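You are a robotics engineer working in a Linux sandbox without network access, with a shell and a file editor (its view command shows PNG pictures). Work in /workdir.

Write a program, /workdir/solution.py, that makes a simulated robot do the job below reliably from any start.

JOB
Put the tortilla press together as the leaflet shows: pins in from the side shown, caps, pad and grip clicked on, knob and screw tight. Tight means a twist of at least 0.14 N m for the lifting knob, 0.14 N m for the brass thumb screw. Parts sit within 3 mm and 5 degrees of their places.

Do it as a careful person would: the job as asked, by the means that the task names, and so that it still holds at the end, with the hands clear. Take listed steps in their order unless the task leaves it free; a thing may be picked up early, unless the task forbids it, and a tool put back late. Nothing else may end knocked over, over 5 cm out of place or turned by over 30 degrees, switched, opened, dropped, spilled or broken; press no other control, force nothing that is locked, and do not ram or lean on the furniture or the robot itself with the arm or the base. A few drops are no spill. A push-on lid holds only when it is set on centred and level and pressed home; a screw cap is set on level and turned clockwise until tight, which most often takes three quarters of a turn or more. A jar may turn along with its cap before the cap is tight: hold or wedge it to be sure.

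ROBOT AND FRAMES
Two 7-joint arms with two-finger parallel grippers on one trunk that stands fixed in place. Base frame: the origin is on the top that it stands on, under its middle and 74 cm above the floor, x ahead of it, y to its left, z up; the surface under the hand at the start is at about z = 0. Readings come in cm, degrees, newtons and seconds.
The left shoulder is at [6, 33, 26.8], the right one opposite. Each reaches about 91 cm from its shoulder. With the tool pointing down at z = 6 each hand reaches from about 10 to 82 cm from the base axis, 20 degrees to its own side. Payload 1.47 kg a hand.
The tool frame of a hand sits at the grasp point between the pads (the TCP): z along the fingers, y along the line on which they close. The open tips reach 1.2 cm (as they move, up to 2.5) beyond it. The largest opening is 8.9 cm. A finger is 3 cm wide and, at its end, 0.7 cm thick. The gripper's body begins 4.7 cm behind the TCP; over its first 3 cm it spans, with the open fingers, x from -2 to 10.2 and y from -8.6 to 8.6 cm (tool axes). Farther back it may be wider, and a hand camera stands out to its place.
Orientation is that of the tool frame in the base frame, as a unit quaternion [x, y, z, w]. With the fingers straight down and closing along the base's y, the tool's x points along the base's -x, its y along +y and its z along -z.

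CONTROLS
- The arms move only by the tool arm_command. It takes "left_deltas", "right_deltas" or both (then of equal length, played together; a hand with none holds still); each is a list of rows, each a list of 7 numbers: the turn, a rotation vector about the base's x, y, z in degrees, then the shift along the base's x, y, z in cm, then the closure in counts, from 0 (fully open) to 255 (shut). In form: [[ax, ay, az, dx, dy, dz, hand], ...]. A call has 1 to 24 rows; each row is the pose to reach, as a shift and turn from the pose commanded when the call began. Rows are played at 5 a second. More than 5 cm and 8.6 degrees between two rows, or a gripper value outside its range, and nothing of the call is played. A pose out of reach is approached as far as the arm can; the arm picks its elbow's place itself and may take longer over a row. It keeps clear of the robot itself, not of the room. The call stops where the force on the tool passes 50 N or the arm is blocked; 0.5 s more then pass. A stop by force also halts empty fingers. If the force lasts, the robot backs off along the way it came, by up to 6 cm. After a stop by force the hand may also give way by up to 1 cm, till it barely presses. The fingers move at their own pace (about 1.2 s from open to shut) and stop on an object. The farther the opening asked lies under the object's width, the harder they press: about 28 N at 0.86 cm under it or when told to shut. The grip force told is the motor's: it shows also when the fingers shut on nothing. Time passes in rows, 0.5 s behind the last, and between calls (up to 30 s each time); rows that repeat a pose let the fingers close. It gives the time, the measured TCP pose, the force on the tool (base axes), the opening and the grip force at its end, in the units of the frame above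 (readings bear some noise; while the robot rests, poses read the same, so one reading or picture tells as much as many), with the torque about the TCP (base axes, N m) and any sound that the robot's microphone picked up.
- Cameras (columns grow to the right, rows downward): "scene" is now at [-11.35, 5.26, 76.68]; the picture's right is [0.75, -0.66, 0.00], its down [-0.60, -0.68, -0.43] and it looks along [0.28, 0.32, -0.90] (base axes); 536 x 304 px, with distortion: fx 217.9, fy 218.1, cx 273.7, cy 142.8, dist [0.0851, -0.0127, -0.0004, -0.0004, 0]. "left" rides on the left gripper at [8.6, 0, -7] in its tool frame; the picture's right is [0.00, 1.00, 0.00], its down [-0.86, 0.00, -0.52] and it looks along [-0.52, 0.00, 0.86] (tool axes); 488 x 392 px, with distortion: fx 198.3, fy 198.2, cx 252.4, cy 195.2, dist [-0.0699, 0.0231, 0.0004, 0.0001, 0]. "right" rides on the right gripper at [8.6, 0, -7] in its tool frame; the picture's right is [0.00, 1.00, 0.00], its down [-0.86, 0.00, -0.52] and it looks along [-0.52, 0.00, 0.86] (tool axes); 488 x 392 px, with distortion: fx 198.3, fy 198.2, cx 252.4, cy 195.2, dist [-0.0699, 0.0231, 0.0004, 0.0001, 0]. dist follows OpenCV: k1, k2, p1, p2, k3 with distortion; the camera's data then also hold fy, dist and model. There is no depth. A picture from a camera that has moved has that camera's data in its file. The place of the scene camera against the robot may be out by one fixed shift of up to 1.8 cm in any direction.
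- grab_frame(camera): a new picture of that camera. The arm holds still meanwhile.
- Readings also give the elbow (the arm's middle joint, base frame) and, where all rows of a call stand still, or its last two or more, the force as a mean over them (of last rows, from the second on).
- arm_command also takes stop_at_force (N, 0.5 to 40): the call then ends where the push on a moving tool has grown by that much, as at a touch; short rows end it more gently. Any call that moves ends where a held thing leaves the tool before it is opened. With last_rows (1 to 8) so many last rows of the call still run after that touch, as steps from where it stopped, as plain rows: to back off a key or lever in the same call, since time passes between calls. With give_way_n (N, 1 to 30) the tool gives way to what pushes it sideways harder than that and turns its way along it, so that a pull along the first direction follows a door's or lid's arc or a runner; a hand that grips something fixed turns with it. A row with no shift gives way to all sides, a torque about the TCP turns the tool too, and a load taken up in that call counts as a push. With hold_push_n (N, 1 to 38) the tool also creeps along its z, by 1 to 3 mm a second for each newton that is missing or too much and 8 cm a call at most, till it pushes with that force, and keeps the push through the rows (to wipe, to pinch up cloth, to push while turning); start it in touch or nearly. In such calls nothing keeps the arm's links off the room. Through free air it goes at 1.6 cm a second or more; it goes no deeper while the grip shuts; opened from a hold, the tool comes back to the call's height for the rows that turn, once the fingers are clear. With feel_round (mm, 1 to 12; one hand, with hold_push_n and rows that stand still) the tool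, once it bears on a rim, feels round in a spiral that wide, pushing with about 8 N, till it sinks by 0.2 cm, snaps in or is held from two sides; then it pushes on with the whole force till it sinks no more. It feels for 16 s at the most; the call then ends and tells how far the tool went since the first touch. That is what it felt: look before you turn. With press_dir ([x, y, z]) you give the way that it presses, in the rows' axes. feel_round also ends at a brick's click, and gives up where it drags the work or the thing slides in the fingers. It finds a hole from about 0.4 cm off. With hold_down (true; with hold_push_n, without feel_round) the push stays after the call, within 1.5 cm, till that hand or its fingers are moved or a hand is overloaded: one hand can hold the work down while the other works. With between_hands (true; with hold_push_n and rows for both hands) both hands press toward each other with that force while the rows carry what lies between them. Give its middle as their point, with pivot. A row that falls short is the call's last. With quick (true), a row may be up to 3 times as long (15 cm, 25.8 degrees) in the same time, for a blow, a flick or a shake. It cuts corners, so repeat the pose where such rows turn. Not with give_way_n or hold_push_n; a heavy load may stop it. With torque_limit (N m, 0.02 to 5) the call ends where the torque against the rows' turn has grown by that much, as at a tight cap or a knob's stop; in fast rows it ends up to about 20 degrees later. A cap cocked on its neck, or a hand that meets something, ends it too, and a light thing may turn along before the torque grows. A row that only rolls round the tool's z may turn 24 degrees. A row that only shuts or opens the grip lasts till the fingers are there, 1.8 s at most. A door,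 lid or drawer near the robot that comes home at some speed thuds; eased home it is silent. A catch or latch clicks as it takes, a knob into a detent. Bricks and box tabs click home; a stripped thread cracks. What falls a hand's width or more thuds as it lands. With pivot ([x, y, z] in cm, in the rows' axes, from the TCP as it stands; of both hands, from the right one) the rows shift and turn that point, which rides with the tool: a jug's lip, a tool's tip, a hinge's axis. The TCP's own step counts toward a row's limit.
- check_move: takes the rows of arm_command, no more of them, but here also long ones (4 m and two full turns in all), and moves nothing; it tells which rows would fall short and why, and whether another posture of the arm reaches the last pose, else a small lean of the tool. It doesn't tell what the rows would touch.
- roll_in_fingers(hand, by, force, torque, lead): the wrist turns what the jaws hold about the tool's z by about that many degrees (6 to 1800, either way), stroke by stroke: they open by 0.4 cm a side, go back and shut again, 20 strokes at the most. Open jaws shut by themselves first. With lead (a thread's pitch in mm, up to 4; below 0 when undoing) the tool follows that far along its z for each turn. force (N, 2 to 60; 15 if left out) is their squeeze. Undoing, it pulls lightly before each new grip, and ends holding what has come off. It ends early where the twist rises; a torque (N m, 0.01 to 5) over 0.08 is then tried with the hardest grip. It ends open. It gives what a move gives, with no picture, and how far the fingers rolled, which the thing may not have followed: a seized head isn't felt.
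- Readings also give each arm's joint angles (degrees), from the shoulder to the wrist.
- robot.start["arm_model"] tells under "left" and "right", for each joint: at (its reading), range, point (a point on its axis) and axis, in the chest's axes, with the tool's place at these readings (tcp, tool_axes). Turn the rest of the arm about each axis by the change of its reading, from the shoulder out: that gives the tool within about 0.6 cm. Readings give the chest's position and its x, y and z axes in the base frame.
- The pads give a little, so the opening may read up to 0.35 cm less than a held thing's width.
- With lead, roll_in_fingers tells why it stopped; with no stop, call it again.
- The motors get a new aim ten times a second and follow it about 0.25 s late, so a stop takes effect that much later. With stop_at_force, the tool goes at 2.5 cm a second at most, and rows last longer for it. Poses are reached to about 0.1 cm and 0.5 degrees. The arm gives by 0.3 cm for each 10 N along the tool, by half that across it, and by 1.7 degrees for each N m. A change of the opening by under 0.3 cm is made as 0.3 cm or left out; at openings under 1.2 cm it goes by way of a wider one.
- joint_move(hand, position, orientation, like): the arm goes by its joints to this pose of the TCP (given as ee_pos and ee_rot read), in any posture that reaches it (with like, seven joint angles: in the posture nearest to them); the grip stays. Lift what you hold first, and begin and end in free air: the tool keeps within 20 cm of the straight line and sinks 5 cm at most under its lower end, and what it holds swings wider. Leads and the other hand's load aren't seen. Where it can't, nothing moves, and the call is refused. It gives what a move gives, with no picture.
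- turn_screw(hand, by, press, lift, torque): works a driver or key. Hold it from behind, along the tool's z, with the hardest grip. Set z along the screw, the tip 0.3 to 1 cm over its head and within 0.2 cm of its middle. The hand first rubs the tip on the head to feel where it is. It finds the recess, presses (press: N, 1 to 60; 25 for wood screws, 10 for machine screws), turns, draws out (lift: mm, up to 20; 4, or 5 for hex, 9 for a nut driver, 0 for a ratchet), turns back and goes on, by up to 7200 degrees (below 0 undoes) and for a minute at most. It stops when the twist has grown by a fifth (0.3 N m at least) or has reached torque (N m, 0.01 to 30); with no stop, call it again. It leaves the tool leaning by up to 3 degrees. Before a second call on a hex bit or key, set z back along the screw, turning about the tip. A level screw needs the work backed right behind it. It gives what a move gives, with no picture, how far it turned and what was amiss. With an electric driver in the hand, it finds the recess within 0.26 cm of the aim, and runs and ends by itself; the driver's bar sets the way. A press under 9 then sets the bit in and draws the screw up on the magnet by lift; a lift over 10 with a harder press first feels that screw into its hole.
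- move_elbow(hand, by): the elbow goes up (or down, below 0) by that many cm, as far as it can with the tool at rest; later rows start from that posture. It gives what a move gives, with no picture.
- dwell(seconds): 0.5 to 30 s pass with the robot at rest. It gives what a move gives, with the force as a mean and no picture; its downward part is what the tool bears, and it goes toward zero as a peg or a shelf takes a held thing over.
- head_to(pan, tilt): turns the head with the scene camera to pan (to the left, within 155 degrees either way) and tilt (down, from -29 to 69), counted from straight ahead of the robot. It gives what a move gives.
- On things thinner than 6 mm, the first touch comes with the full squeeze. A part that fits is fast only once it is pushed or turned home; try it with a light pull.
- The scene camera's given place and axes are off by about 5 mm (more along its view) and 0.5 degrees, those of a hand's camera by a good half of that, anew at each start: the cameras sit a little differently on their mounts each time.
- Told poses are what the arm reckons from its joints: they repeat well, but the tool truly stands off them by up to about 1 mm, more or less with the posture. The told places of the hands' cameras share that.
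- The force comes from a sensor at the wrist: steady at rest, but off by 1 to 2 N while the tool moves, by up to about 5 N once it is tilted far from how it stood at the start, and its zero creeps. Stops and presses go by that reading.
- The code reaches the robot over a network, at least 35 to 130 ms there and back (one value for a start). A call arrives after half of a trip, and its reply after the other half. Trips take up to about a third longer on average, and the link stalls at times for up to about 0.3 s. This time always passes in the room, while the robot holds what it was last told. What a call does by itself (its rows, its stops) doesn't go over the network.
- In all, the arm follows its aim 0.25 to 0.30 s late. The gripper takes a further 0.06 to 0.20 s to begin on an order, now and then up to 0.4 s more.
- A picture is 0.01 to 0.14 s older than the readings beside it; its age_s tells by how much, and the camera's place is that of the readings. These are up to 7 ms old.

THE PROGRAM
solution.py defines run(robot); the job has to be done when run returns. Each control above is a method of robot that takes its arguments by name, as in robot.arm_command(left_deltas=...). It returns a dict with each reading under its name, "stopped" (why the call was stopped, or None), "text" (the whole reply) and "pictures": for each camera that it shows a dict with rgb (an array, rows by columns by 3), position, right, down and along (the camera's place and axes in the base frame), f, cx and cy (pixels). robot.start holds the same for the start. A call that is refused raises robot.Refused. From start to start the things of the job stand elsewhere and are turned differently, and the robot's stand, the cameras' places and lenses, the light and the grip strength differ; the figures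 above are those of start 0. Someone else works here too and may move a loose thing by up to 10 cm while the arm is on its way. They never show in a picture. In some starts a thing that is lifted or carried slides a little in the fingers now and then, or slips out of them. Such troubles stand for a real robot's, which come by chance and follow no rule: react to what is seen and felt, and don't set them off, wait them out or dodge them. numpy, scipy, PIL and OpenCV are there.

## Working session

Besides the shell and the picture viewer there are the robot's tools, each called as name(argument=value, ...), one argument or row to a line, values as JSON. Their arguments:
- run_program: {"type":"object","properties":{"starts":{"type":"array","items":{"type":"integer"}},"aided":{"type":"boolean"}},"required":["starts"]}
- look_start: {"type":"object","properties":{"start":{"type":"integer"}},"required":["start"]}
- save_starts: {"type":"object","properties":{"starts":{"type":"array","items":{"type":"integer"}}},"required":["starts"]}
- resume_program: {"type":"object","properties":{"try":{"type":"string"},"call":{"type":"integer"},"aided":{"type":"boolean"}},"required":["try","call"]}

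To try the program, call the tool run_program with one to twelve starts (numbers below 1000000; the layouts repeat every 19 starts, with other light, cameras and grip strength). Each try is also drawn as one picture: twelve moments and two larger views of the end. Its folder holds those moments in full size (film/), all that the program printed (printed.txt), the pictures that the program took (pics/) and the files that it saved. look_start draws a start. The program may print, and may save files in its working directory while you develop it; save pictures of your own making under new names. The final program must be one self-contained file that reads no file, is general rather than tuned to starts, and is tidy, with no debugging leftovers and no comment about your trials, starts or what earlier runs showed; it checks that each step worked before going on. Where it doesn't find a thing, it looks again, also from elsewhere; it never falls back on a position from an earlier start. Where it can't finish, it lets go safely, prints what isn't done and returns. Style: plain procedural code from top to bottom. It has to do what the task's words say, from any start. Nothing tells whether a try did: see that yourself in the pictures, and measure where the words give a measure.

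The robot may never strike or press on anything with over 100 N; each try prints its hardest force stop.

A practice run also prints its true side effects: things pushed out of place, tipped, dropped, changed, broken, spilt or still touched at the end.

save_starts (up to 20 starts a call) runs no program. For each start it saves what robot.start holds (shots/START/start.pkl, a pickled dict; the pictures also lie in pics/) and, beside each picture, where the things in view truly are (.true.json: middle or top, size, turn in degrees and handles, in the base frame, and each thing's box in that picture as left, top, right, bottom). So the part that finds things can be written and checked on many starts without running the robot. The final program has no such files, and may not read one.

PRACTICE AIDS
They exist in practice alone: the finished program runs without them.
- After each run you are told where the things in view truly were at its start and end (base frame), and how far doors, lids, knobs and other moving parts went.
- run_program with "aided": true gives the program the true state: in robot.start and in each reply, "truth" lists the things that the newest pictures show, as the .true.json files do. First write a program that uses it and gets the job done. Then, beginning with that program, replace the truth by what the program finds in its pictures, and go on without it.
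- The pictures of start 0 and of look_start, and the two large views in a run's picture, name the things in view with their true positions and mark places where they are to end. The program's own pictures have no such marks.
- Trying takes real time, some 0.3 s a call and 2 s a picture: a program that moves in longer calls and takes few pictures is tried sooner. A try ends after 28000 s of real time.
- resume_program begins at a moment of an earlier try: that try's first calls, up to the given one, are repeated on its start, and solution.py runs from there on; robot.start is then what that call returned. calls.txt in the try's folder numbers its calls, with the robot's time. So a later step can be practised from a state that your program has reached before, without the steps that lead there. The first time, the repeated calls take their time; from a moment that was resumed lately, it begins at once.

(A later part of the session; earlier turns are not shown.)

```bash
cd /workdir && sed -n 561,1060p solution.py
```

```text
def cells(points):
    """Row and column indices of points in the maps of the table."""
    index = np.rint((np.asarray(points)[..., :2] - CORNER) / CELL).astype(np.int32)
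    return np.clip(index[..., 0], 0, GRID.shape[0] - 1), np.clip(index[..., 1], 0, GRID.shape[1] - 1)


def fill_hull(image, uv, value):
    hull = cv2.convexHull(np.rint(uv * 8).astype(np.int32))
    cv2.fillConvexPoly(image, hull, float(value), shift=3)


def covered(view, part, T):
    """The pixels that a shape covers."""
    mask, local = np.zeros(view["rgb"].shape[:2], np.uint8), inverse(eye_of(view)) @ T
    for piece in part:
        if "corners" in piece and at(local, piece["corners"])[:, 2].min() > 1.5:
            fill_hull(mask, pixels(view, at(local, piece["corners"])), 1)
    return mask


def grown(mask, by):
    return cv2.dilate(mask, cv2.getStructuringElement(cv2.MORPH_ELLIPSE, (2 * by + 1, 2 * by + 1)))


def ramp(values, start, end):
    return np.clip((values - start) / (end - start), 0, 1)


def colours(view):
    """How much each pixel looks like each sort of surface, judged against the table's wood; and which show the room."""
    if "colours" not in view:
        own = [covered(view, part, T) for part, T in (view["hand"], (view["robot"], np.eye(4)), *view["loads"])]
        room = 1 - grown(np.max(own, axis=0), 3)
        red, green, blue = np.log(view["soft"] + 6).transpose(2, 0, 1)
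        tones = np.stack([green, red - green, green - blue], axis=-1)
        wood = WOOD.get(view["camera"], np.array([4.8, 0.2, 0.35]))
        for tolerance in ([0.7, 0.1, 0.12], [0.3, 0.05, 0.06]):
            alike = (abs(tones - wood) < tolerance).all(axis=-1) & (room > 0)
            if alike.mean() > 0.04:
                bright = tones[alike][tones[alike][:, 0] > np.percentile(tones[alike][:, 0], 90) - 0.35]
                wood = np.median(bright, axis=0)
        WOOD.setdefault(view["camera"], wood)
        light, warm, yellow = (tones - wood).transpose(2, 0, 1)
        grey = ramp(warm, -0.05, -0.12) * ramp(yellow, -0.12, -0.21) * ramp(yellow, -0.62, -0.5)
        glint = ramp(view["soft"][..., 0], 225, 245) * ramp(yellow, -0.1, 0.05) * ramp(light, 0.4, 0.55)
        view["colours"] = {
            "room": room.astype(np.float32), "light": light,
            "white": grey * ramp(light, -0.25, 0.1), "metal": grey * ramp(light, -0.7, -0.4), "dark": grey * ramp(light, -0.15, -0.45),
            "gold": np.maximum(ramp(yellow, 0.15, 0.35) * ramp(abs(warm), 0.2, 0.13), glint),
            "blue": ramp(yellow, -0.48, -0.62), "red": ramp(warm - yellow, 0.3, 0.45) * ramp(yellow, -0.05, -0.12),
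            "wood": ramp(abs(warm), 0.12, 0.07) * ramp(abs(yellow), 0.2, 0.12) * ramp(light, -0.6, -0.35),
            "brown": ramp(abs(warm - 0.05), 0.14, 0.09) * ramp(abs(yellow + 0.09), 0.16, 0.1) * ramp(light, -0.15, -0.35)}
    return view["colours"]


def shows(view, point):
    local = at(inverse(eye_of(view)), [point])
    uv = pixels(view, local)
    return bool(local[0, 2] > 2 and in_picture(view, uv, 8)[0] and sample(colours(view)["room"], uv[None])[0, 0] > 0.5)


def from_above(views, sorts, height):
    """Maps of some sorts of surface on a level plane, and of where any view shows that plane."""
    sums = np.zeros(GRID.shape[:2] + (len(sorts) + 1,), np.float32)
    plane = np.dstack([GRID, np.full(GRID.shape[:2], height)])
    for view in views:
        local = at(inverse(eye_of(view)), plane)
        uv, tones = pixels(view, local), colours(view)
        steep = (eye_of(view)[2, 3] - height) / np.linalg.norm(local, axis=-1)
        weight = sample(tones["room"], uv) * in_picture(view, uv) * (local[..., 2] > 2) * steep ** 8
        sums += np.dstack([sample(tones[sort], uv) * weight for sort in sorts] + [weight])
    seen = sums[..., -1] > 1e-3
    return [sums[..., i] / np.maximum(sums[..., -1], 1e-3) * seen for i in range(len(sorts))], seen.astype(np.float32)


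def likely_places(name, views, allowed, count):
    """The middles and yaws at which the outline of a part fits its colour best, seen from above."""
    kind = kind_of(name)
    small = kind in ("cap", "pad", "knob", "screw")
    discs = [disc for disc in ("liner", "plate") if BEARER.get(disc) == name]
    sorts = {COLOUR[member] for member in [kind] + discs}
    pieces = shape_of(name) + [piece for disc in discs for piece in placed(SHAPES[disc], SEATS[disc][1])]
    (wood, brown, *own), seen = from_above(views, ("wood", "brown", *sorts), 0.8 if kind in ("liner", "plate", "board") else 1.6)
    own, half = np.minimum(sum(own), 1), int((np.ptp(CORNERS[kind], axis=0).max() * 0.65 + 2.5) / CELL)
    best, best_yaw = np.full(own.shape, -9.0, np.float32), np.zeros(own.shape)
    for yaw in [0] if small else range(0, 360, 10):
        inside, T = np.zeros((2 * half + 1,) * 2, np.uint8), resting(name, (0, 0), yaw, RESTS.get(kind, (0,))[0])
        for piece in pieces:
            if "corners" in piece:
                fill_hull(inside, at(T, piece["corners"])[:, 1::-1] / CELL + half, 1)
        around = grown(inside, 6) - grown(inside, 2)
        if small:
            inside = 1 - grown(1 - inside, 1)
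        share = [cv2.filter2D(layer, -1, (mask / mask.sum()).astype(np.float32), borderType=cv2.BORDER_CONSTANT)
                 for layer, mask in ((own, inside), (seen, inside), (own, around), (np.minimum(wood + brown, 1), around), (seen, around))]
        score = share[0] / np.maximum(share[1], 0.7) + (0.5 * share[3] - share[2]) / np.maximum(share[4], 0.5)
        best, best_yaw = np.maximum(best, score), np.where(score > best, yaw, best_yaw)
    best[~allowed] = -9
    places = []
    for _ in range(count):
        peak = np.unravel_index(best.argmax(), best.shape)
        if best[peak] > 0.5:
            places.append((GRID[peak], best_yaw[peak], float(best[peak])))
        best[np.linalg.norm(GRID - GRID[peak], axis=-1) < (3 if small else 8)] = -9
    return places


def colour_match(name, T, views):
    """How much more of the part's colour lies inside its outline than around it."""
    inner, outer = [], []
    for view in views:
        tones, mask = colours(view), covered(view, PLAIN[kind_of(name)], T)
        free = tones["room"] > 0
        for part, place in borne_by(name, T):
            free &= covered(view, part, place) == 0
        own = tones[COLOUR[kind_of(name)]]
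        inner.append(own[free & (grown(1 - mask, 1) == 0)])
        outer.append(own[free & (grown(mask, 4) > grown(mask, 1))])
    inner, outer = np.concatenate(inner), np.concatenate(outer)
    return float(inner.mean() - outer.mean()) if min(len(inner), len(outer)) > 5 else 0.0


def ends_match(name, T, views):
    """Above zero where the part's open end shows a hole and its closed end none, below zero the other way round."""
    kind, votes = kind_of(name), []
    for view, outward in itertools.product(views, (-1, 1)) if kind in FACE else ():
        eye, centre = eye_of(view)[:3, 3], at(T, Z * CORNERS[kind][:, 2].max() * (outward > 0))
        facing, (up, across, _) = unit(eye - centre) @ T[:3, 2] * outward, axes_about(T[:3, 2], eye - centre).T
        spots = np.array([centre + up * rise + across * side for rise in (-0.12, 0, 0.12) for side in (-FACE[kind], FACE[kind], -0.1, 0.1)])
        uv, in_hand = project(view, spots), inverse(view["tool"])
        if facing > 0.2 and in_picture(view, uv).all() and not hidden_by(view["hand"][0], at(in_hand, eye), at(in_hand, spots)).any():
            light = sample(colours(view)["light"], uv[None]).reshape(3, 4)
            hole = ramp((light[:, :2].min(axis=1) - light[:, 2:].mean(axis=1)).max(), 0.12, 0.35)
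            votes.append(-outward * (hole - (1 - hole) * ramp(facing, 0.2, 0.8)))
    return float(np.clip(np.sum(votes), -1, 1))


def fit_thing(name, T, views, freedom=ON_FLOOR, pivot=None, reaches=WIDE, whole=True):
    """Fits a thing among its neighbours; if whole, together with the parts that are known to be fast on it."""
    riders = [other for other in family(name) if whole and other in DONE]
    part = shape_of(name) + [piece for other in riders for piece in placed(shape_of(other), inverse(WORLD[name]) @ WORLD[other])]
    pivot = frame(middle_of(name, T)) if pivot is None else pivot
    return fit(part, T, views, freedom, pivot, reaches, neighbours(name, T, riders))


def judged(name, T, views, freedom=ON_FLOOR, reaches=WIDE):
    """Fits a thing; gives a mark for the fit, at best about 2, and the frame."""
    T, share = fit_thing(name, T, views, freedom, reaches=reaches)
    return share + colour_match(name, T, views) + 0.2 * ends_match(name, T, views), T


def best_rest(name, point, floor, views):
    """Tries all the ways in which a round part can lie where the views show it at a point. Gives the best mark and frame."""
    kind, sight = kind_of(name), point - np.mean([eye_of(view)[:3, 3] for view in views], axis=0)
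    tries = []
    for tilt in RESTS[kind] + LEANS.get(kind, ()):
        for yaw in [0] if tilt in (0, 180) else range(0, 360, 30):
            T = resting(name, point, yaw, tilt, floor)
            bulk = at(T, BULK[kind])
            T = shifted(T, point + sight * (bulk[2] - point[2]) / sight[2] - bulk)
            T, share = fit(shape_of(name), T, views, ON_FLOOR, frame(at(T, BULK[kind])), (8, 5, 3))
            tries.append((share + colour_match(name, T, views) + (tilt in (0, 180)), tilt, T))
    found = []
    for _, tilt, T in sorted(tries, key=lambda tried: -tried[0])[:7]:
        if tilt in RESTS[kind]:
            found.append(judged(name, T, views, reaches=NARROW))
        mark, T = judged(name, T, views, ANYHOW)
        lowest = at(T, CORNERS[kind])[:, 2].min()
        if len(views) > 1 and lowest > -0.2 and (lowest > floor + 0.6 or abs(angle(T[:3, 2], Z) - rest_of(name, T)) > 9):
            found.append((mark - 0.2, T))
    return max(found, key=lambda tried: tried[0], default=(0.0, None))


def stripe_match(T, views):
    """How much whiter the front wall of a base is than its back wall."""
    whiteness = [0.0]
    for view in views:
        spots = project(view, at(T, [[(x, end * 11.15, 3.4) for x in np.linspace(-2, 2, 9)] for end in (-1, 1)]))
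        shown = in_picture(view, spots) * sample(colours(view)["room"], spots)
        grey = sample(colours(view)["metal"] * ramp(colours(view)["light"], -0.5, -0.2), spots)
        whiteness.append(float(np.mean((grey - 0.3) * shown, axis=1) @ [1, -1]))
    return max(whiteness, key=abs)


def search(name, views, allowed):
    """Looks for a part all over some views. Gives the best mark and frame."""
    kind, found = kind_of(name), [(0.0, None)]
    floors = heights({other: T for other, T in all_but(name).items() if other in ("base", "board", "liner", "plate")})
    for middle, yaw, score in likely_places(name, views, allowed, 3):
        near = [view for view in views if shows(view, (*middle, 1.0))]
        near = sorted(near, key=lambda view: np.linalg.norm(eye_of(view)[:2, 3] - middle))[:3]
        if not near:
            continue
        floor = 0.0 if kind in ("base", "board") else float(np.median(floors[np.linalg.norm(GRID - middle, axis=-1) < 1]))
        if kind in RESTS:
            tries = [best_rest(name, np.r_[middle, 1.6], floor, near)]
        elif kind in ("liner", "plate"):
            tries = [judged(name, resting(name, middle, yaw, 0, floor) @ flat(0, 0, turned), near) for turned in range(0, 360, 30)]
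        else:
            starts = NEARBY if family(name) and score > 0.9 else NEARBY[:1]
            yaws = [yaw, yaw + 180] + ([heading(WORLD[name][:3, 0])] if name in WORLD else [])
            tries = [judged(name, resting(name, middle, turned, 0, floor) @ start, near) for turned in yaws for start in starts]
        if kind in ("base", "board") and name in WORLD:
            tries = [(mark + 0.2 * T[:3, 0] @ WORLD[name][:3, 0], T) for mark, T in tries]
        elif kind == "base":
            tries = [(mark + 0.4 * stripe_match(T, near), T) for mark, T in tries]
        elif kind == "board":
            tries = [(mark + 0.2 * sum(colour_match(part, T @ CRADLES[part], near) for part in CRADLES), T) for mark, T in tries]
        found += [(mark + score - 1.3, T) for mark, T in tries]
    return max(found, key=lambda tried: tried[0])


# ---------------------------------------------------------------- what stands where

WORLD = {}    # the frame of each thing that has been found
BEARER = {}   # what a thing is cradled by or fitted to
DONE = set()  # the parts that are home and checked
ROOM = {"sheets": np.clip(1.65 * (GRID[..., 0] - 50), 0, 28), "strange": np.zeros(GRID.shape[:2], np.uint8)}


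def put(name, T):
    """Notes a thing's frame; what it bears goes along with it."""
    if name in ("base", "board"):
        T = flat(T[0, 3], T[1, 3], heading(T[:3, 0]))
    for other, bearer in BEARER.items():
        if bearer == name and name in WORLD:
            put(other, T @ inverse(WORLD[name]) @ WORLD[other])
    WORLD[name] = T


def seat_of(name):
    bearer, place = SEATS[name]
    return WORLD[bearer] @ place


def family(name):
    """The names of all that a thing bears."""
    return [member for other, bearer in BEARER.items() if bearer == name for member in [other] + family(other)]


def borne_by(name, T, but=()):
    """The shapes and frames of what a thing bears, were it at T."""
    return [(shape_of(other), T @ inverse(WORLD[name]) @ WORLD[other]) for other in family(name) if other not in but]


def neighbours(name, T, but=()):
    """The shapes and frames of what may hide a thing, were it at T."""
    return borne_by(name, T, but) + [(shape_of(other), place) for other, place in all_but(name, *family(name)).items()
                                     if np.linalg.norm(middle_of(other, place) - middle_of(name, T)) < 22]


def heights(things):
    """A map of how high some named frames' parts stand."""
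    top = np.zeros(GRID.shape[:2], np.float32)
    pieces = [at(T, piece["corners"]) for name, T in things.items() for piece in shape_of(name) if "corners" in piece]
    for corners in sorted(pieces, key=lambda corners: corners[:, 2].max()):
        fill_hull(top, (corners[:, :2] - CORNER)[:, ::-1] / CELL, corners[:, 2].max())
    return top


def all_but(*names):
    return {name: T for name, T in WORLD.items() if name not in names}


def footprint(things, margin):
    return grown((heights(things) > 0).astype(np.uint8), int(margin / CELL)) > 0


def map_room(views):
    """Maps the bare table, the things that are not the job's, and the leaflets that lean at the back."""
    (wood, grey), seen = from_above(views, ("wood", "metal"), 0.0)
    known = footprint(WORLD, 2.0)
    strange = cv2.morphologyEx(((wood < 0.3) & ~known).astype(np.uint8), cv2.MORPH_OPEN, np.ones((5, 5), np.uint8))
    depth, first = GRID[..., 0], int((47 - CORNER[0]) / CELL)
    paper = ((strange > 0) & (grey > 0.3)).astype(np.uint8)
    paper |= grown(paper, 6) & known & ~footprint(WORLD, 0.5)
    foot = 47 + CELL * ((paper > 0) | (seen == 0) | (depth > 70))[first:].argmax(axis=0)
    foot = cv2.erode(cv2.medianBlur(foot[None].astype(np.float32), 5), np.ones((1, 9), np.uint8))
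    sheets = np.where(depth > foot, np.minimum(1.65 * (depth - foot) + 1.0, 28), 0).astype(np.float32)
    bare = cv2.morphologyEx(((strange == 0) & (seen > 0) & (sheets == 0)).astype(np.uint8), cv2.MORPH_OPEN, np.ones((9, 9), np.uint8))
    patches = cv2.connectedComponents(bare, connectivity=4)[1]
    ROOM.update(sheets=sheets, strange=strange * (sheets == 0) * (seen > 0), bare=patches == np.bincount(patches[bare > 0]).argmax())


def obstacles(*without):
    """Maps of heights: exact, with a narrow margin and with a wide one; and a map of the strange things."""
    exact = np.maximum(heights(all_but(*without)), ROOM["sheets"])
    return exact, grown(exact, 1), grown(exact, 5), grown(ROOM["strange"].astype(np.float32), 1)


def box_points(x, y, z, spacing):
    """Points on the faces of a box, and of its mirror image in y."""
    sides = [np.linspace(a, b, int(np.ceil((b - a) / spacing)) + 1) for a, b in (x, y, z)]
    points = np.stack(np.meshgrid(*sides), axis=-1).reshape(-1, 3)
    points = points[((points == [x[0], y[0], z[0]]) | (points == [x[1], y[1], z[1]])).any(axis=1)]
    return np.unique(np.vstack([points, points * [1, -1, 1]]).round(3), axis=0)


def finger_points(opening):
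    tip, y = tip_reach(opening), opening / 2
    return np.vstack([box_points((-1.35, 1.35), (y + 0.15, y + 0.55), (tip - 0.7, tip), 0.7),
                      box_points((-1.35, 1.35), (y + 1.05, y + 1.05), (tip - 3.5, tip - 1.65), 1.0)])


def body_points(opening):
    return np.vstack([box_points((-0.8, 0.8), (opening / 2 + 1.5, opening / 2 + 2), (-3.0, -2.0), 2),
                      box_points((-0.8, 0.8), (4.0, 4.2 + opening / 2), (-6.0, -4.5), 2),
                      box_points((-2.2, 2.2), (-5, 5), (-4.7, -4.7), 2.5), box_points((-3.7, 3.7), (-5, 5), (-26, -11), 5),
                      box_points((7.2, 10.3), (-1.4, 1.4), (-9, -6), 3.1), box_points((-6, -6), (-1.8, 1.8), (-15, -9.6), 3)])


def spread(tools, points):
    return (points.astype(np.float32) @ tools[:, :3, :3].transpose(0, 2, 1).astype(np.float32)) + tools[:, None, :3, 3].astype(np.float32)


def headroom(points, top):
    """For each set of points, the least height over a map."""
    return (points[..., 2] - top[cells(points)]).min(axis=-1)


def room_from_robot(hand, points):
    """For each set of points, the least distance left to the trunk and to the arms' pedestals."""
    def away(centre):
        return np.linalg.norm(points[..., :2] - centre[:2], axis=-1)
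    height = points[..., 2]
    pedestal = np.where((height > 3.3) & (height < 9), 7.6, 6.5)
    own, other = (away(SHOULDER[arm] + 1.2 * X) for arm in (hand, OTHER[hand]))
    return np.min([away(np.zeros(2)) - 5.2, own - pedestal, other - np.where(height > 15, 11.0, pedestal)], axis=0).min(axis=-1)


# ---------------------------------------------------------------- choosing grasps

# The width at which the jaws meet a part, and how far they open to take it.
WIDTH = {"base": 5.8, "liner": 1.4, "plate": 1.2, "lever": 1.4, "pin": 1.57, "cap": 1.57, "grip": 1.9, "pad": 2.4,
         "knob": 2.75, "screw": 2.45}
OPENING = {kind: width + (1.4 if kind == "cap" else 1.9) for kind, width in WIDTH.items()}
# Round parts: the stretch of the axis that the jaws can hold.
STRETCH = {"pin": (7.3, 9.1), "cap": (0, 1.78), "grip": (2.2, 5.6), "pad": (0, 1.3), "knob": (1.6, 2.7), "screw": (1.5, 2.62)}
# Grasps that leave a round part free to go on: the tool's slants to the axis, how near to the part's origin
# the fingers come, and how far they reach past the axis.
FITTING = {"pin": ((90,), (7.6,), (0.9, 0.6, 0.4)), "cap": ((90,), (1.28,), (0.55, 0.4)), "grip": ((90, 75, 105), (2.45,), (0.8, 0.5)),
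           "pad": ((0, 15, 30, 45), (0.3, 0.5), (1.5, 1.1, 0.7)),
           "knob": ((0, 15, 30, 45, 60), (1.2, 1.6, 2.0), (1.5, 1.1, 0.7)),
           "screw": ((0, 15, 30, 45, 60), (1.2, 1.6, 2.0), (1.5, 1.1, 0.7))}
# Other parts: the lowest points of the finger tips, the best side for the camera, and the leans allowed.
HANDLES = {"base": ([(0, 9.9, 1.3), (0, -9.9, 1.3)], 90, (0, -15, 15)),
           "liner": ([(9.3, 0, 0.5)], -90, (0, -15, 15, -30, 30)), "plate": ([(0, 3.0, 0.9)], 90, (0, -10, 10, -20, 20)),
           "lever": ([(0, 7.0, 2.8)], -90, (0, -10, 10, -20, 20))}
# From how far away a part goes to its seat, along its own z.
LEAD_IN = {"liner": 1.2, "plate": 2.7, "lever": 2.8, "pin": 7.7, "cap": 1.7, "grip": 7.9, "pad": 1.6, "knob": 1.8, "screw": 1.7}
THREADED = ("knob", "screw")
FIRST_TURN = flat(0, 0, -40)
HOVER = 13.0
SIDE_WALL = 90.0   # how far to the right of the parts board the table ends at a wall
FAILED = []   # hands and tool frames that the robot could not get to
BUSY = ["left"]   # the hand that is not parked


def round_grasps(kind, slants, lows, beyonds):
    """Tool frames in a round part's axes, with what speaks against each."""
    tools, costs, tip = [], [], tip_reach(WIDTH[kind])
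    stretch = np.outer(np.linspace(*STRETCH[kind], 30), Z)
    length = np.ptp(STRETCH[kind])
    for slant, low, beyond, side in itertools.product(slants, lows, beyonds, (1, -1)):
        s, c = np.sin(np.radians(slant)), np.cos(np.radians(slant))
        axes = axes_about((-s, 0, -c), (side * c, 0, -side * s))
        T = frame(np.array([1.5 * abs(c) - beyond, 0, low + 1.5 * s]) - axes[:, 2] * tip, axes)
        local = at(inverse(T), stretch)
        held = length * np.mean((abs(local[:, 0]) < 1.5) & (local[:, 2] < tip - 0.2))
        if held > 0.42:
            blind = side < 0 and kind in ("pin", "cap", "grip")
            askew = kind in THREADED and (slant, beyond) != (0, 1.5)
            tools.append(T)
            costs.append(4 * max(0, 1 - held / min(length, 2.5)) + abs(1.5 - beyond) + 3 * blind + 1.5 * askew)
    return np.array(tools), np.array(costs) - min(costs)


def tip_at(point, yaw, lean, opening):
    """The tool frame in which the lowest edge of the finger tips is as high as a point, and their middle over it."""
    return pointing_down(point + Z * 1.5 * abs(np.sin(np.radians(lean))), yaw, lean) @ frame(-Z * tip_reach(opening))


def grasps(kind, fitting):
    if kind in HANDLES:
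        points, yaw, leans = HANDLES[kind]
        choices, blind = list(itertools.product(points, (0, 180), leans)), 2.0 if fitting and kind != "liner" else 0.2
        return (np.array([tip_at(point, yaw + turned, lean, WIDTH[kind]) for point, turned, lean in choices]),
                np.array([blind * turned / 180 for _, turned, _ in choices]))
    if fitting:
        return round_grasps(kind, *FITTING[kind])
    first, last = STRETCH[kind]
    slants = (75, 90, 105) if kind in ("pin", "grip") else range(0, 181, 15)
    return round_grasps(kind, slants, np.arange(first - 2.85, last - 0.4, 0.3), (0.4, 0.7, 1.1, 1.5, 1.9, 2.3))


def spins(name, T):
    """All the frames that put a part in the same place."""
    if kind_of(name) in HANDLES:
        return T[None]
    level = frame(T[:3, 3], axes_about(T[:3, 2], Z if abs(T[2, 2]) < 0.9 else X))
    return np.array([level @ flat(0, 0, spin) for spin in range(0, 360, 10)])


def raised(T, height):
    T = np.array(T)
    T[..., 2, 3] = np.maximum(T[..., 2, 3], height)
    return T


def strain(hand, tools, openings, maps, limit=2000):
    """What speaks against each of some tool frames: infinite where the hand would touch something or can't get there."""
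    exact, narrow, padded, strange = maps
    lean, roll = np.degrees(np.arccos(np.clip(-tools[:, 2, 2], -1, 1))), abs(tools[:, 2, 1])
    cost = np.where((lean < 67) & (roll < 0.52), (lean / 30) ** 2 + (roll / 0.3) ** 2 + 0.4 * (hand not in BUSY), np.inf)
    for failed_hand, T in FAILED:
        if failed_hand == hand:
            near = ramp(np.linalg.norm(tools[:, :2, 3] - T[:2, 3], axis=1), 6, 2)
            cost += near * (1.5 + 7 * ramp(abs(tools[:, :3, :3] - T[:3, :3]).max(axis=(1, 2)), 0.6, 0.1))
    live = np.flatnonzero(np.isfinite(cost))
    fingers = spread(tools[live], np.vstack([finger_points(opening) for opening in openings]))
    clear = headroom(fingers, exact)
    live, fingers, clear = live[clear > 0.08], fingers[clear > 0.08], clear[clear > 0.08]
    body = spread(tools[live], body_points(max(openings)))
    above, beside = headroom(body, padded), np.minimum(room_from_robot(hand, body), room_from_robot(hand, fingers))
    extra = 2 * ramp(clear, 0.3, 0.08) + 1.2 * (headroom(fingers, narrow) < 0) + 0.4 * (headroom(fingers, padded) < 0)
    extra += ramp(above, 2.5, 0.6) + 2 * ramp(beside, 2.5, 0)
    extra += 8 * (strange[cells(fingers)] * (fingers[..., 2] < 3)).mean(axis=1) + 4 * (strange[cells(body)] * ramp(body[..., 2], 14, 4)).max(axis=1)
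    cost[live] += np.where((above > 0.6) & (beside > 0), extra, np.inf)
    total, live = np.full(len(tools), np.inf), live[np.argsort(cost[live])[:limit]]
    live = live[np.isfinite(cost[live])]
    if len(live):
        q, reached = postures(hand, np.concatenate([tools[live], raised(tools[live], HOVER)]))
        elbow_to_wall = SHOULDER[hand][1] + LINKS[2, 2] * np.sin(np.radians(q[:, 1])) - WORLD["board"][1, 3] + SIDE_WALL
        reached &= elbow_to_wall > 10
        awkward = 1.5 * ramp(q[:, 3], 170, 178) + 5 * ramp(q[:, 3], 70, 30) + abs(q[:, 2]) / 15
        awkward += ramp(abs(q[:, 6]), 140, 171) + abs(q[:, 6]) / 500
        total[live] = cost[live] + np.where(reached, awkward, np.inf).reshape(2, -1).max(axis=0)
    return total


def placing_strain(name, hand, goals, tools, fitting):
    """What speaks against bringing a part to each goal with each grasp, as a table of grasps by goals."""
    kind, maps = kind_of(name), obstacles(name, *family(name))
    stages = [np.eye(4)]
    if fitting and kind in THREADED:
        stages += [FIRST_TURN]
    if fitting and kind in ("pin", "cap", "grip"):
        stages += [frame(Z * back) for back in np.arange(LEAD_IN[kind], 0, -2.7)]
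    costs = [strain(hand, ((goals @ stage)[None] @ tools[:, None]).reshape(-1, 4, 4), (WIDTH[kind], WIDTH[kind] + 1.2)[:1 if count else 2], maps)
             for count, stage in enumerate(stages)]
    return np.max(costs, axis=0).reshape(len(tools), len(goals))


def taking_strain(name, hand, starts, tools):
    """What speaks against taking a part at each start with each grasp, as a table of grasps by starts."""
    openings = WIDTH[kind_of(name)], OPENING[kind_of(name)]
    return strain(hand, (starts[None] @ tools[:, None]).reshape(-1, 4, 4), openings, obstacles(name), 6000).reshape(len(tools), len(starts))


def best_way(name, start, goals, fitting, extra=0.0, hands=HANDS):
    """The hand, grasp, start frame and goal frame that bring a part from its start to one of some goals, or None."""
    starts, ways = spins(name, start), []
    tools, costs = grasps(kind_of(name), fitting)
    for hand in hands if len(goals) else ():
        taking = taking_strain(name, hand, starts, tools)
        usable = np.flatnonzero(np.isfinite(taking.min(axis=1)))
        if len(usable):
            placing = placing_strain(name, hand, goals, tools[usable], fitting) + extra
            total = costs[usable] + taking[usable].min(axis=1) + placing.min(axis=1)
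            best = total.argmin()
            ways.append({"cost": total[best], "hand": hand, "grasp": tools[usable[best]], "fitting": fitting,
                         "start": starts[taking[usable[best]].argmin()], "goal": goals[placing[best].argmin()]})
    return cheapest(ways)


def cheapest(ways):
    return min((way for way in ways if way and np.isfinite(way["cost"])), key=lambda way: way["cost"], default=None)


def way_to_seat(name, start):
    return best_way(name, start, spins(name, seat_of(name)), True)


def seat_is_open(name):
    """Whether either hand could bring a part to its seat."""
    goals, tools = spins(name, seat_of(name)), grasps(kind_of(name), True)[0]
    return any(np.isfinite(placing_strain(name, hand, goals, tools, True).min()) for hand in HANDS)


def free_spots(name, count):
    """Points of the bare table with room to set a part down, the handiest first."""
    radius = np.linalg.norm((CORNERS[kind_of(name)] - MIDDLE[kind_of(name)])[:, :2 if kind_of(name) in HANDLES else 3], axis=1).max()
    free = ROOM["bare"] & ~footprint(all_but(name), 0.5) & (GRID[..., 1] > WORLD["board"][1, 3] - 18)
    spare = cv2.distanceTransform(free.astype(np.uint8), cv2.DIST_L2, 5) * CELL - radius
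    left, right, trunk = (np.linalg.norm(GRID - centre[:2], axis=-1) for centre in (SHOULDER["left"], SHOULDER["right"], np.zeros(2)))
    handy = np.minimum(spare, 6) - 0.5 * np.maximum(28 - np.minimum(left, right), 0) - 0.5 * np.maximum(20 - trunk, 0)
    handy -= 0.1 * np.maximum(np.maximum(left, right) - 66, 0) + 0.5 * np.maximum(GRID[..., 0] - 43, 0)
    handy[spare < (0.0 if radius > 6 else 1.5)] = -np.inf
```

```bash
cd /workdir && sed -n 1061,1540p solution.py
```

```text
    spots = []
    while len(spots) < count and np.isfinite(handy.max()):
        spots.append(GRID[np.unravel_index(handy.argmax(), handy.shape)])
        handy[np.linalg.norm(GRID - spots[-1], axis=-1) < 7] = -np.inf
    return spots


def releases(name, spot, tilts, drops=(0.0,)):
    """Frames in which a part may be let go over a spot, with what speaks against each. The first tilt is the best."""
    frames, costs = [], []
    for tilt, drop, yaw in itertools.product(tilts, drops, range(0, 360, 30)):
        for spin in (0,) if kind_of(name) in HANDLES else (0, 180):
            frames.append(resting(name, spot, yaw, tilt, drop) @ flat(0, 0, spin))
            costs.append(3 * drop + abs(tilt - tilts[0]) / 10)
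    return np.array(frames), np.array(costs)


def way_by_table(name, start):
    """A way to a place on the table from which the part gets to its seat more easily, or None.

    A part that lies the wrong way up is turned by about a quarter at a time."""
    kind, rest, ways = kind_of(name), rest_of(name, start), []
    options = [((rest,), (0.0,))] if rest in {"pad": (0,), "cap": (90,)}.get(kind, (0, 57, 69, 85.5, 90)) else []
    if rest == 180 or kind == "cap" and rest == 0:
        options.append(((90, 105) if rest else (90, 75, 60), (0.0, 0.4, 0.8, 1.2)))
    elif kind == "pad" and rest == 90:
        options.append(((0, 15, 30), (0.0, 0.4, 0.8)))
    elif kind in THREADED and rest:
        options.append(((0,) if kind == "knob" else (57,), (0.0,)))
    for spot, (tilts, drops), hand in itertools.product(free_spots(name, 8), options, HANDS):
        if sum(way["hand"] == hand for way in ways) < 3:
            goals, extra = releases(name, spot, tilts, drops)
            way = best_way(name, start, goals, False, extra, (hand,))
            onward = way and (way_to_seat(name, way["goal"]) if len(drops) == 1 else {"cost": 6.0})
            ways += [{**way, "cost": way["cost"] + onward["cost"] + 3}] if onward else []
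    return cheapest(ways)


def slidable(name, goals):
    """For each of some frames, whether a thing can be slid there over the bare table."""
    others = all_but(name, *family(name))
    taken = ~ROOM["bare"] | footprint(others, 1.0 if name == "base" else 0.5)
    if name == "base":
        taken |= footprint({other: T for other, T in others.items() if kind_of(other) in RESTS and other not in BEARER}, 3.0)
    outline = np.vstack([at(inverse(WORLD[name]) @ WORLD[part], CORNERS[kind_of(part)][::2]) for part in [name] + family(name)])
    before, after = at(WORLD[name], outline), spread(goals, outline)
    return np.all([taken[cells(before + (after - before) * share)].sum(axis=1) <= taken[cells(before)].sum() * (1 - share)
                   for share in (0.5, 0.75, 1.0)], axis=0)


def cramping(bases):
    """For each of some frames of the base, how much room the hands lack for the work that is left."""
    points = [(0, 14, 0), (-5, -2.2, 0), (5, -2.2, 0)]
    for end, y in (("back", HINGE_Y), ("front", -HINGE_Y)):
        needs = ((-4.8,), (6.5, 8.0) * (end + " cap" not in DONE), (-12.4, -10.5, -8.5, -6.5) * (BEARER.get(end + " pin") != "base"))
        points += [(x, y, 0) for need in needs for x in need]
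    points = spread(bases, np.array(points))
    tall = cv2.distanceTransform((heights(all_but("base", *family("base"))) < 2.5).astype(np.uint8), cv2.DIST_L2, 5) * CELL
    pedestal = np.min([np.linalg.norm((points - SHOULDER[hand])[..., :2], axis=-1) for hand in HANDS], axis=0)
    lacks = [19 - pedestal, 13 - np.linalg.norm(points, axis=-1), ROOM["sheets"][cells(points + 4 * X)] / 3, 3 * (3.8 - tall[cells(points[:, 1:])])]
    return sum(np.maximum(lack.max(axis=1), 0) for lack in lacks)


def roomier_places(yaws, gain):
    """The best few frames that the base can be slid to for more room, with what speaks against each."""
    base, moves = WORLD["base"], np.array(list(itertools.product(range(-12, 13), range(-12, 13), yaws)))
    places = np.array([shifted(base, (dx, dy, 0)) @ flat(0, 0, yaw) for dx, dy, yaw in moves])
    costs = cramping(places) + 0.2 * np.hypot(*moves[:, :2].T) + 0.1 * abs(moves[:, :2] @ base[:2, 0]) + 0.05 * abs(moves[:, 2])
    usable = np.flatnonzero(slidable("base", places) & (costs < cramping(base[None])[0] - gain))
    best = usable[np.argsort(costs[usable])[:16]]
    return places[best], costs[best]


def handier_places(name):
    """Frames that a loose part can be slid to and then be taken from, with what speaks against each."""
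    places = np.array([shifted(WORLD[name], turn(Z, way) @ X * 5.5) for way in range(0, 360, 20)])
    places, tools = places[slidable(name, places)], grasps(kind_of(name), False)[0][::1 if name in HANDLES else 5]
    return places, np.array([min(taking_strain(name, hand, spins(name, place), tools).min() for hand in HANDS) for place in places])


def way_to_shove(name, places, costs):
    """The hand and the tool's frames at start and end with which the shut fingers shove a thing to one of some places, or None."""
    things, ways = [name] + family(name), []
    own, middle = heights({thing: WORLD[thing] for thing in things}), at(WORLD[name], MIDDLE[kind_of(name)] * (name not in ("liner", "plate")))
    stances = np.array([tip_at(np.r_[middle[:2], 1.4 if name == "base" else 0.15], yaw, lean, 0)
                        for yaw in range(0, 360, 30) for lean in (0, 15, 30, 45, -15, -30)])
    fingers, backs = spread(stances, finger_points(0)), np.arange(17, -1, -0.25)
    for place, cost in zip(places, costs):
        shift, starts = (place - WORLD[name])[:3, 3], stances.copy()
        touching = np.array([headroom(fingers - unit(shift) * back, own) < 0 for back in backs])
        starts[:, :3, 3] -= np.outer(backs[touching.argmax(axis=0)] + 1.0, unit(shift))
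        ends = shifted(starts, shift + 0.8 * unit(shift))
        for hand in HANDS if np.isfinite(cost) else ():
            total = np.max([strain(hand, starts, (0,), obstacles())] +
                           [strain(hand, tools, (0,), obstacles(*things)) for tools in ((starts + ends) / 2, ends)], axis=0)
            ways.append({"cost": cost + total.min(), "hand": hand, "start": starts[total.argmin()], "end": ends[total.argmin()]})
    return cheapest(ways)


# ---------------------------------------------------------------- moving the arms

NOW = {}    # the robot, its latest readings, and how many snaps it has heard
CLOSURE = {"left": 0, "right": 0}
LOAD = {}   # the part that is held: name, hand, the way planned, and its frame in the tool's axes as taken and as last seen
LOST = {}   # the things to be looked for, each with its last frame
INSPECTED = set()   # the loose parts that have been seen from close by
PARK = {"left": pointing_down((26, 77, 38), 70), "right": pointing_down((46, -35, 38), 0)}


class Trouble(Exception):
    """A step did not go as it should."""


def tool(hand):
    return frame(NOW[hand + "_ee_pos"], Rotation.from_quat(NOW[hand + "_ee_rot"]).as_matrix())


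def gap(hand):
    return NOW[hand + "_finger_gap"]


def joints_of(hand):
    return np.array(NOW[hand + "_joint angles"], float)


def load_frame():
    return tool(LOAD["hand"]) @ LOAD["frame"]


def forget(name):
    """Notes that a thing has to be looked for again."""
    if LOAD.get("name") == name:
        LOST[name] = load_frame()
        LOAD.clear()
    else:
        LOST[name] = WORLD[name]
    INSPECTED.discard(name)
    if name not in ("base", "board"):
        WORLD.pop(name, None)
        BEARER.pop(name, None)


def lose(name, why):
    forget(name)
    raise Trouble("the %s %s" % (name, why))


def call(control, **arguments):
    """Runs one of the robot's controls and notes its readings. Tells why it stopped or was refused, if it was."""
    try:
        NOW.update(getattr(NOW["robot"], control)(**arguments))
    except NOW["robot"].Refused as refusal:
        return str(refusal)
    NOW["snaps"] += any(line.startswith("heard") and "snap" in line for line in NOW["text"].splitlines())
    if LOAD and gap(LOAD["hand"]) < WIDTH[kind_of(LOAD["name"])] / 2:
        lose(LOAD["name"], "has slipped out of the fingers")
    return NOW["stopped"]


def play(hand, frames, **options):
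    """Moves the tool through some frames, five a second."""
    here = tool(hand)
    for first in range(0, len(frames), 20):
        batch = frames[first:first + 20]
        rows = [[*map(float, rotation_between(here, T)), *map(float, T[:3, 3] - here[:3, 3]), CLOSURE[hand]] for T in batch]
        stopped, here = call("arm_command", **{hand + "_deltas": rows}, **options), batch[-1]
        if stopped:
            return stopped
    return None


def move(hand, goal, step=3.0, **options):
    """Moves the tool in a straight line."""
    here = tool(hand)
    shift, turning = goal[:3, 3] - here[:3, 3], rotation_between(here, goal)
    count = max(1, int(np.ceil(max(np.linalg.norm(shift) / step, np.linalg.norm(turning) / 7))))
    frames = [frame(here[:3, 3] + shift * k / count, turn(turning, np.linalg.norm(turning) * k / count) @ here[:3, :3]) for k in range(1, count + 1)]
    return play(hand, frames + frames[-1:], **options)


def apart(A, B):
    """How far two frames differ, with six degrees counted as a centimetre."""
    return float(max(np.linalg.norm(A[:3, 3] - B[:3, 3]), np.linalg.norm(rotation_between(A, B)) / 6))


def hand_points(hand):
    """Points all over a hand and what it holds, in the tool's axes."""
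    held = [at(LOAD["frame"], joined(shape_of(LOAD["name"]))["points"][::3])] if LOAD else []
    return np.vstack([finger_points(gap(hand)), body_points(gap(hand)), *held])


def lifted(hand, T, vector):
    """A tool frame moved upwards, and aside in the plane of the pads if the robot's pedestals are in its way up."""
    across, shifts = unit(np.cross(T[:3, 1], Z)), np.arange(-4, 4.1, 0.5)
    tools = np.array([shifted(T, vector * [1, 1, 0] + across * shift + Z * rise) for shift in shifts for rise in (1.5, 4, 7)])
    room = room_from_robot(hand, spread(tools, hand_points(hand))).reshape(len(shifts), -1).min(axis=1)
    return shifted(T, vector + across * shifts[(np.minimum(room, 0.7) - 0.3 * abs(shifts)).argmax()])


def backed(hand, T, distance):
    """A tool frame drawn back upwards, in the plane of the pads."""
    up = unit(Z - T[:3, 1] * T[2, 1])
    return lifted(hand, T, unit(2 * up - T[:3, 2]) * distance)


def give_up(hand, goal):
    FAILED.append((hand, goal))
    raise Trouble("the %s hand did not get to %s" % (hand, np.round(goal[:3, 3])))


def settle(hand, goal):
    """Goes to a frame nearby and trims what is left over."""
    for _ in range(3):
        if apart(tool(hand), goal) < 0.08 or move(hand, goal, 1.5):
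            break
    if apart(tool(hand), goal) > 0.4:
        give_up(hand, goal)


def push(hand, goal, limit, step=0.3):
    """Moves straight towards a frame till something pushes back. Tells how far short of it the tool ends."""
    left = np.inf
    for _ in range(4):
        stopped = move(hand, goal, step, stop_at_force=limit)
        before, left = left, np.linalg.norm(goal[:3, 3] - tool(hand)[:3, 3])
        if not stopped or left < 0.15 or before - left < 0.12:
            break
    if not stopped and left > 0.6:
        FAILED.append((hand, goal))
    return left


def set_gap(hand, opening):
    closure = round(float(np.clip(255 * (1 - opening / OPEN_GAP), 0, 255)))
    if closure != CLOSURE[hand] or abs(gap(hand) - opening) > 0.3:
        CLOSURE[hand] = closure
        play(hand, [tool(hand)])


def swing(hand, goal):
    """Moves an arm by its joints, into the posture with the elbow up."""
    return call("joint_move", hand=hand, position=goal[:3, 3].tolist(), like=postures(hand, goal[None])[0][0].tolist(),
                orientation=Rotation.from_matrix(goal[:3, :3]).as_quat().tolist())


def route(hand, goal):
    """Closely spaced frames along a low, clear way from above the tool to above a goal."""
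    here, share = tool(hand), np.linspace(0, 1, 121)
    path = chain(hand, joints_of(hand) + np.outer(share, postures(hand, raised(goal, HOVER)[None])[0][0] - joints_of(hand)))[0]
    path[0], path[-1] = here, goal
    ends = path[[0, -1], :3, 3] - SHOULDER[hand] * [1, 1, 0]
    bearing, radius, level = (np.interp(share, (0, 1), values) for values in
                              (np.arctan2(ends[:, 1], ends[:, 0]), np.linalg.norm(ends[:, :2], axis=1), ends[:, 2]))
    points, (_, _, padded, strange) = hand_points(hand), obstacles()
    top, ways = np.maximum(np.maximum(padded + 1.3, 6.3), strange * (6.3 if LOAD else 12.5)), []
    for bulge in (0, -3, 3, -7, 7, -12, 12):
        out = np.clip(radius + bulge * np.sin(np.pi * share), min(21 if hand == "left" else 38, radius.min()), max(66, radius.max()))
        path[:, :3, 3] = SHOULDER[hand] * [1, 1, 0] + np.c_[out * np.cos(bearing), out * np.sin(bearing), 0 * out]
        cloud = spread(path, points)
        need, along = -headroom(cloud, top), np.r_[0, np.linalg.norm(np.diff(cloud, axis=0), axis=-1).max(axis=1).cumsum()]
        path[:, 2, 3] = np.maximum((need - 0.6 * abs(along - along[:, None])).max(axis=1), level)
        squeeze = ramp(room_from_robot(hand, spread(path, points)), 2.5, -2).sum()
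        ways.append((path[:, 2, 3].max() + path[:, 2, 3].mean() + 0.15 * abs(bulge) + squeeze, path.copy()))
    return min(ways, key=lambda way: way[0])[1]


def glide(hand, goal):
    """Lifts the tool, takes it across, and lowers it to a goal in free air."""
    if not LOAD and abs(joints_of(hand)[2] - postures(hand, raised(tool(hand), 18)[None])[0][0, 2]) > 25:
        move(hand, raised(tool(hand), 18))
        swing(hand, tool(hand))
    path = route(hand, goal)
    rows = [path[0]]
    for T, ahead in zip(path, path[1:]):
        if np.linalg.norm(ahead[:3, 3] - rows[-1][:3, 3]) > 4 or np.linalg.norm(rotation_between(rows[-1], ahead)) > 7.8:
            rows.append(T)
    stopped = apart(tool(hand), path[0]) > 0.3 and move(hand, path[0])
    stopped = stopped or play(hand, rows[1:] + [path[-1]] * 2)
    if apart(tool(hand), path[-1]) > 1 and not (stopped and "force" in stopped):
        stopped = move(hand, raised(tool(hand), 17)) or swing(hand, raised(path[-1], 17))
    if stopped or apart(tool(hand), goal) > 0.3 and move(hand, goal) or apart(tool(hand), goal) > 1:
        give_up(hand, goal)


def travel(hand, goal):
    """Takes a hand to a goal, with the other one parked out of its way."""
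    if hand not in BUSY:
        glide(OTHER[hand], PARK[OTHER[hand]])
        BUSY[0] = hand
    glide(hand, goal)


def look(hand):
    picture = NOW["robot"].grab_frame(camera=hand)["pictures"][hand]
    loads = [(shape_of(LOAD["name"]), load_frame())] if LOAD else []
    return make_view(picture, hand, tool(hand), gap(hand), robot_shapes({arm: joints_of(arm) for arm in HANDS}, hand), loads)


# ---------------------------------------------------------------- keeping track of the parts

# The places and leans from which the table is surveyed. The right arm stays stretched: its elbow has little room.
SURVEY = {"right": ((41, -12, -5), (28, 2, 8), (32, 12, -15)), "left": ((27, 78, -15), (30, 57, -15), (30, 35, -15))}
# The least and the most that a part's colour counts for when it is checked in its place.
COLOUR_WORTH = {"base": (0.35, 0.35), "pad": (0.1, 0.4), "lever": (0.08, 0.4), "pin": (-1, 0.55)}
SURE = {"base": 1.0, "board": 1.2, "liner": 1.2, "plate": 1.1, "lever": 1.05}   # marks that a search must reach; for other parts less will do


def survey(count):
    """Pictures of the whole table; each count has other viewpoints. The first also tell how the cameras sit."""
    views = []
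    for hand, spots in SURVEY.items():
        for (x, y, lean), opening in zip(spots, (OPEN_GAP, 5.0, 2.0)):
            travel(hand, pointing_down((x + 5 * (count % 3), y, 34), 10 + 25 * (count % 3) * np.sign(y), lean))
            set_gap(hand, opening)
            views.append(look(hand))
        if count == 0:
            MOUNT[hand] = fit_mount(views[-3:])[0]
    return views


def views_of(point, distance):
    """Pictures of a point's surroundings from three sides."""
    yaws = np.arange(0, 360, 30)
    tools = np.array([pointing_down((*point[:2], 0), yaw, lean) @ frame((2, 0, -distance)) for yaw in yaws for lean in (-10, 10, -30)])
    costs = {hand: strain(hand, tools, (gap(hand),), obstacles()) for hand in ([LOAD["hand"]] if LOAD else HANDS)}
    hand, views = min(costs, key=lambda hand: np.sort(costs[hand])[:12].clip(0, 30).sum()), []
    while len(views) < 3 and np.isfinite(costs[hand].min()):
        best = costs[hand].argmin()
        costs[hand][abs(wrap(np.repeat(yaws, 3) - yaws[best // 3])) < 50] = np.inf
        travel(hand, tools[best])
        views.append(look(hand))
    return views


def hinge_viewpoint(hand, T, end):
    """The tool frame near a given one that shows most of a hinge and of the base's rim past the fingers and their load."""
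    shifts = np.array(list(itertools.product(range(-18, 19, 3), range(-18, 19, 3), (4, 8))))
    tools, maps = np.array([shifted(T, shift) for shift in shifts]), obstacles()
    lugs = [(x, end * y, z) for x in (-LUG_X, LUG_X) for y, z in ((8.4, 3.0), (HINGE_Y, 4.8), (10.8, 3.6), (11.4, 3.3))]
    spots = spread(inverse(tools), at(WORLD["base"], [*lugs, *ring((0, 0, 2.5), Z, 7.8)["points"][::30]])).reshape(-1, 3)
    local, hiding = at(inverse(MOUNT[hand]), spots), finger_shapes(gap(hand)) + (placed(shape_of(LOAD["name"]), LOAD["frame"]) if LOAD else [])
    shown = (abs(local[:, :2]) < local[:, 2:] * [1.05, 0.85]).all(axis=1) & ~hidden_by(hiding, MOUNT[hand][:3, 3], spots)
    worth = (shown / np.linalg.norm(local, axis=1)).reshape(len(tools), -1).mean(axis=1)
    points = spread(tools, hand_points(hand))
    clear = np.minimum(headroom(points, maps[2]), room_from_robot(hand, points)) > 0.8
    costs = np.minimum(strain(hand, tools, (gap(hand),), maps), 50) + 100 * ~clear + 0.05 * np.linalg.norm(shifts, axis=1)
    return tools[(costs - 300 * worth).argmin()]


def spot(name, views, near=None):
    """Searches some views for a lost thing, and notes where it is if they show it."""
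    others = all_but(name, *family(name))
    if kind_of(name) not in ("base", "board"):
        colour = COLOUR[kind_of(name)]
        alike = {"white": ("white", "metal"), "metal": ("white", "metal")}.get(colour, (colour,))
        others = {other: T for other, T in others.items() if near is None and other != "board" or COLOUR[kind_of(other)] in alike}
    allowed = (GRID[..., 0] > -5) & (ROOM["sheets"] < 8) & ~footprint(others, 0.6)
    if near is not None:
        allowed &= np.linalg.norm(GRID - near[:2], axis=-1) < 16
    elif name != "board" and "board" in WORLD:
        allowed &= GRID[..., 1] > WORLD["board"][1, 3] - 38
    mark, T = search(name, views, allowed) if views else (0, None)
    if mark > SURE.get(name, 0.85):
        last = LOST.pop(name)
        put(name, T @ END_FOR_END if name == "grip" and T[:3, 2] @ last[:3, 2] < 0 else T)
    if name == "board" and name in WORLD and not family(name) and not DONE:
        for part, place in CRADLES.items():
            WORLD[part], BEARER[part] = WORLD[name] @ place, name


def find(name):
    """Looks for a thing on its seat if it was last about there, else round that place, then all over the table."""
    if LOST[name] is not None:
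        point = middle_of(name, LOST[name])
        views, bearer = views_of(point, 21), SEATS.get(name, (None,))[0]
        near = bearer in WORLD and np.linalg.norm(point - middle_of(name, seat_of(name))) < LEAD_IN[kind_of(name)]
        if near and NOW["troubles"] % 4 != 3 and on_seat(name, views):
            BEARER[name] = bearer
            del LOST[name]
        else:
            spot(name, views, point)
    if name in LOST and not LOAD:
        views, NOW["surveys"] = survey(NOW["surveys"]), NOW["surveys"] + 1
        for thing in list(LOST):
            spot(thing, views)
        if not LOST:
            map_room(views)
    if name in LOST:
        if LOAD:
            LOAD["misses"] = np.inf
        raise Trouble("the %s can't be found" % name)


def inspect(name):
    """Looks at a loose round part from close by, to tell how it lies."""
    point = middle_of(name, WORLD[name])
    forget(name)
    spot(name, views_of(point, 12), point)
    if name in LOST:
        find(name)
    if np.linalg.norm(middle_of(name, WORLD[name]) - point) < 3:
        INSPECTED.add(name)


def refit(name, views, freedom=IN_PLACE, pivot=None, starts=NEARBY, enough=0.72):
    """Fits a thing that should be about where it was last seen. Tells whether it is."""
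    mark, share, T = 0.0, 0.0, None
    for start in starts:
        if share < enough:
            fitted, met = fit_thing(name, WORLD[name] @ start, views, freedom, pivot)
            colour = np.clip(colour_match(name, fitted, views), *COLOUR_WORTH.get(kind_of(name), (-1, 0.4)))
            mark, share, T = max((mark, share, T), (met + colour, met, fitted), key=lambda found: found[0])
    found = mark > 0.76 - 0.015 * min(NOW["troubles"], 4)
    if found:
        put(name, T)
    return found


def standing_out(name):
    """How far a round part stands out from its seat, along its z."""
    return at(inverse(seat_of(name)), middle_of(name, WORLD[name]))[2] - MIDDLE[kind_of(name)][2]


def on_seat(name, views):
    """Looks for a part on its seat or, if it is round, on the last of its way there. Tells whether it is there."""
    kind, before = kind_of(name), WORLD.get(name)
    put(name, seat_of(name))
    if kind in HANDLES:
        found = refit(name, views, IN_PLACE * [1, 1, 2, 6, 3, 3])
    else:
        backs = [frame(Z * back) for back in np.arange(0, LEAD_IN[kind] - 0.55, 0.8 if LEAD_IN[kind] > 2 else 0.5)]
        found = refit(name, views, ON_AXIS, WORLD[name] @ frame(MIDDLE[kind]), backs, 1.0)
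        found = found and -0.45 < standing_out(name) < ENTRY[kind][0] + 0.7
    if not found and before is None:
        del WORLD[name]
    return found


def check_loose(name, views):
    """Makes sure where a part lies that is about to be taken."""
    kind, T = kind_of(name), WORLD[name]
    if BEARER.get(name) == "board":
        if len(views) == 1 and not refit("board", views, ON_FLOOR):
            lose("board", "has been moved")
        T = WORLD["board"] @ CRADLES[name] if len(views) == 1 else T
        freedom = IN_PLACE * [1, 1, 0.1, 0.3, 0.3, 1.5] * (2 if kind == "lever" else 1)
    else:
        freedom = ON_FLOOR * ([1, 1, 3, 8, 8, 1] if kind in ("liner", "plate", "lever") else 1)
    T = fit_thing(name, T, views, freedom)[0]
    shown = [len(seen_edges(view, shape_of(name), T, neighbours(name, T))[0]) for view in views]
    clear = views[-1] if shown[-1] > 0.4 * shown[0] else views[0]
    if judged(name, T, [clear], freedom / 100, NARROW[-1:])[0] < (0.55 if kind == "pin" else 0.68) - 0.03 * min(NOW["troubles"], 6):
        FAILED.extend([(clear["camera"], clear["tool"])] * (NOW["troubles"] > 0))
        lose(name, "is not where it was")
    put(name, T)


def check_bearer(name, views):
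    """Makes sure where a part's seat is: first by the whole press, then by the seat's bearer, which may have some play."""
    for other in SEATS:
        if other in DONE:
            put(other, seat_of(other))
    bearer, before = SEATS[name][0], WORLD["base"]
    pivot = frame(seat_of(name)[:3, 3], before[:3, :3])
    if not refit("base", views, IN_PLACE, pivot):
        lose("base", "has been moved")
    steady = apart(before, WORLD["base"]) < 0.7
    if bearer == "base":
        hinge = WORLD["base"] @ frame(Y * HINGE_Y)
        starts = [hinge @ flat(0, 0, yaw) @ frame(-Y * HINGE_Y) for yaw in ((0, 1.5, -1.5) if "plate" in DONE else (0,))]
        fits = [fit_thing("base", T, views, IN_PLACE / 2, pivot, NARROW, whole=False) for T in starts + [before] * steady]
        put("base", fits[np.argmax([share + 0.03 * (count == len(starts)) for count, (_, share) in enumerate(fits)])][0])
    else:
        if steady:
            put("base", before)
        hinge = WORLD["base"] @ frame((0, HINGE_Y if bearer == "plate" else -HINGE_Y, HINGE_Z))
        refit(bearer, views, HINGED, hinge, [flat(0, 0, yaw) for yaw in (0, 2, -2)])


def check_load(views):
```

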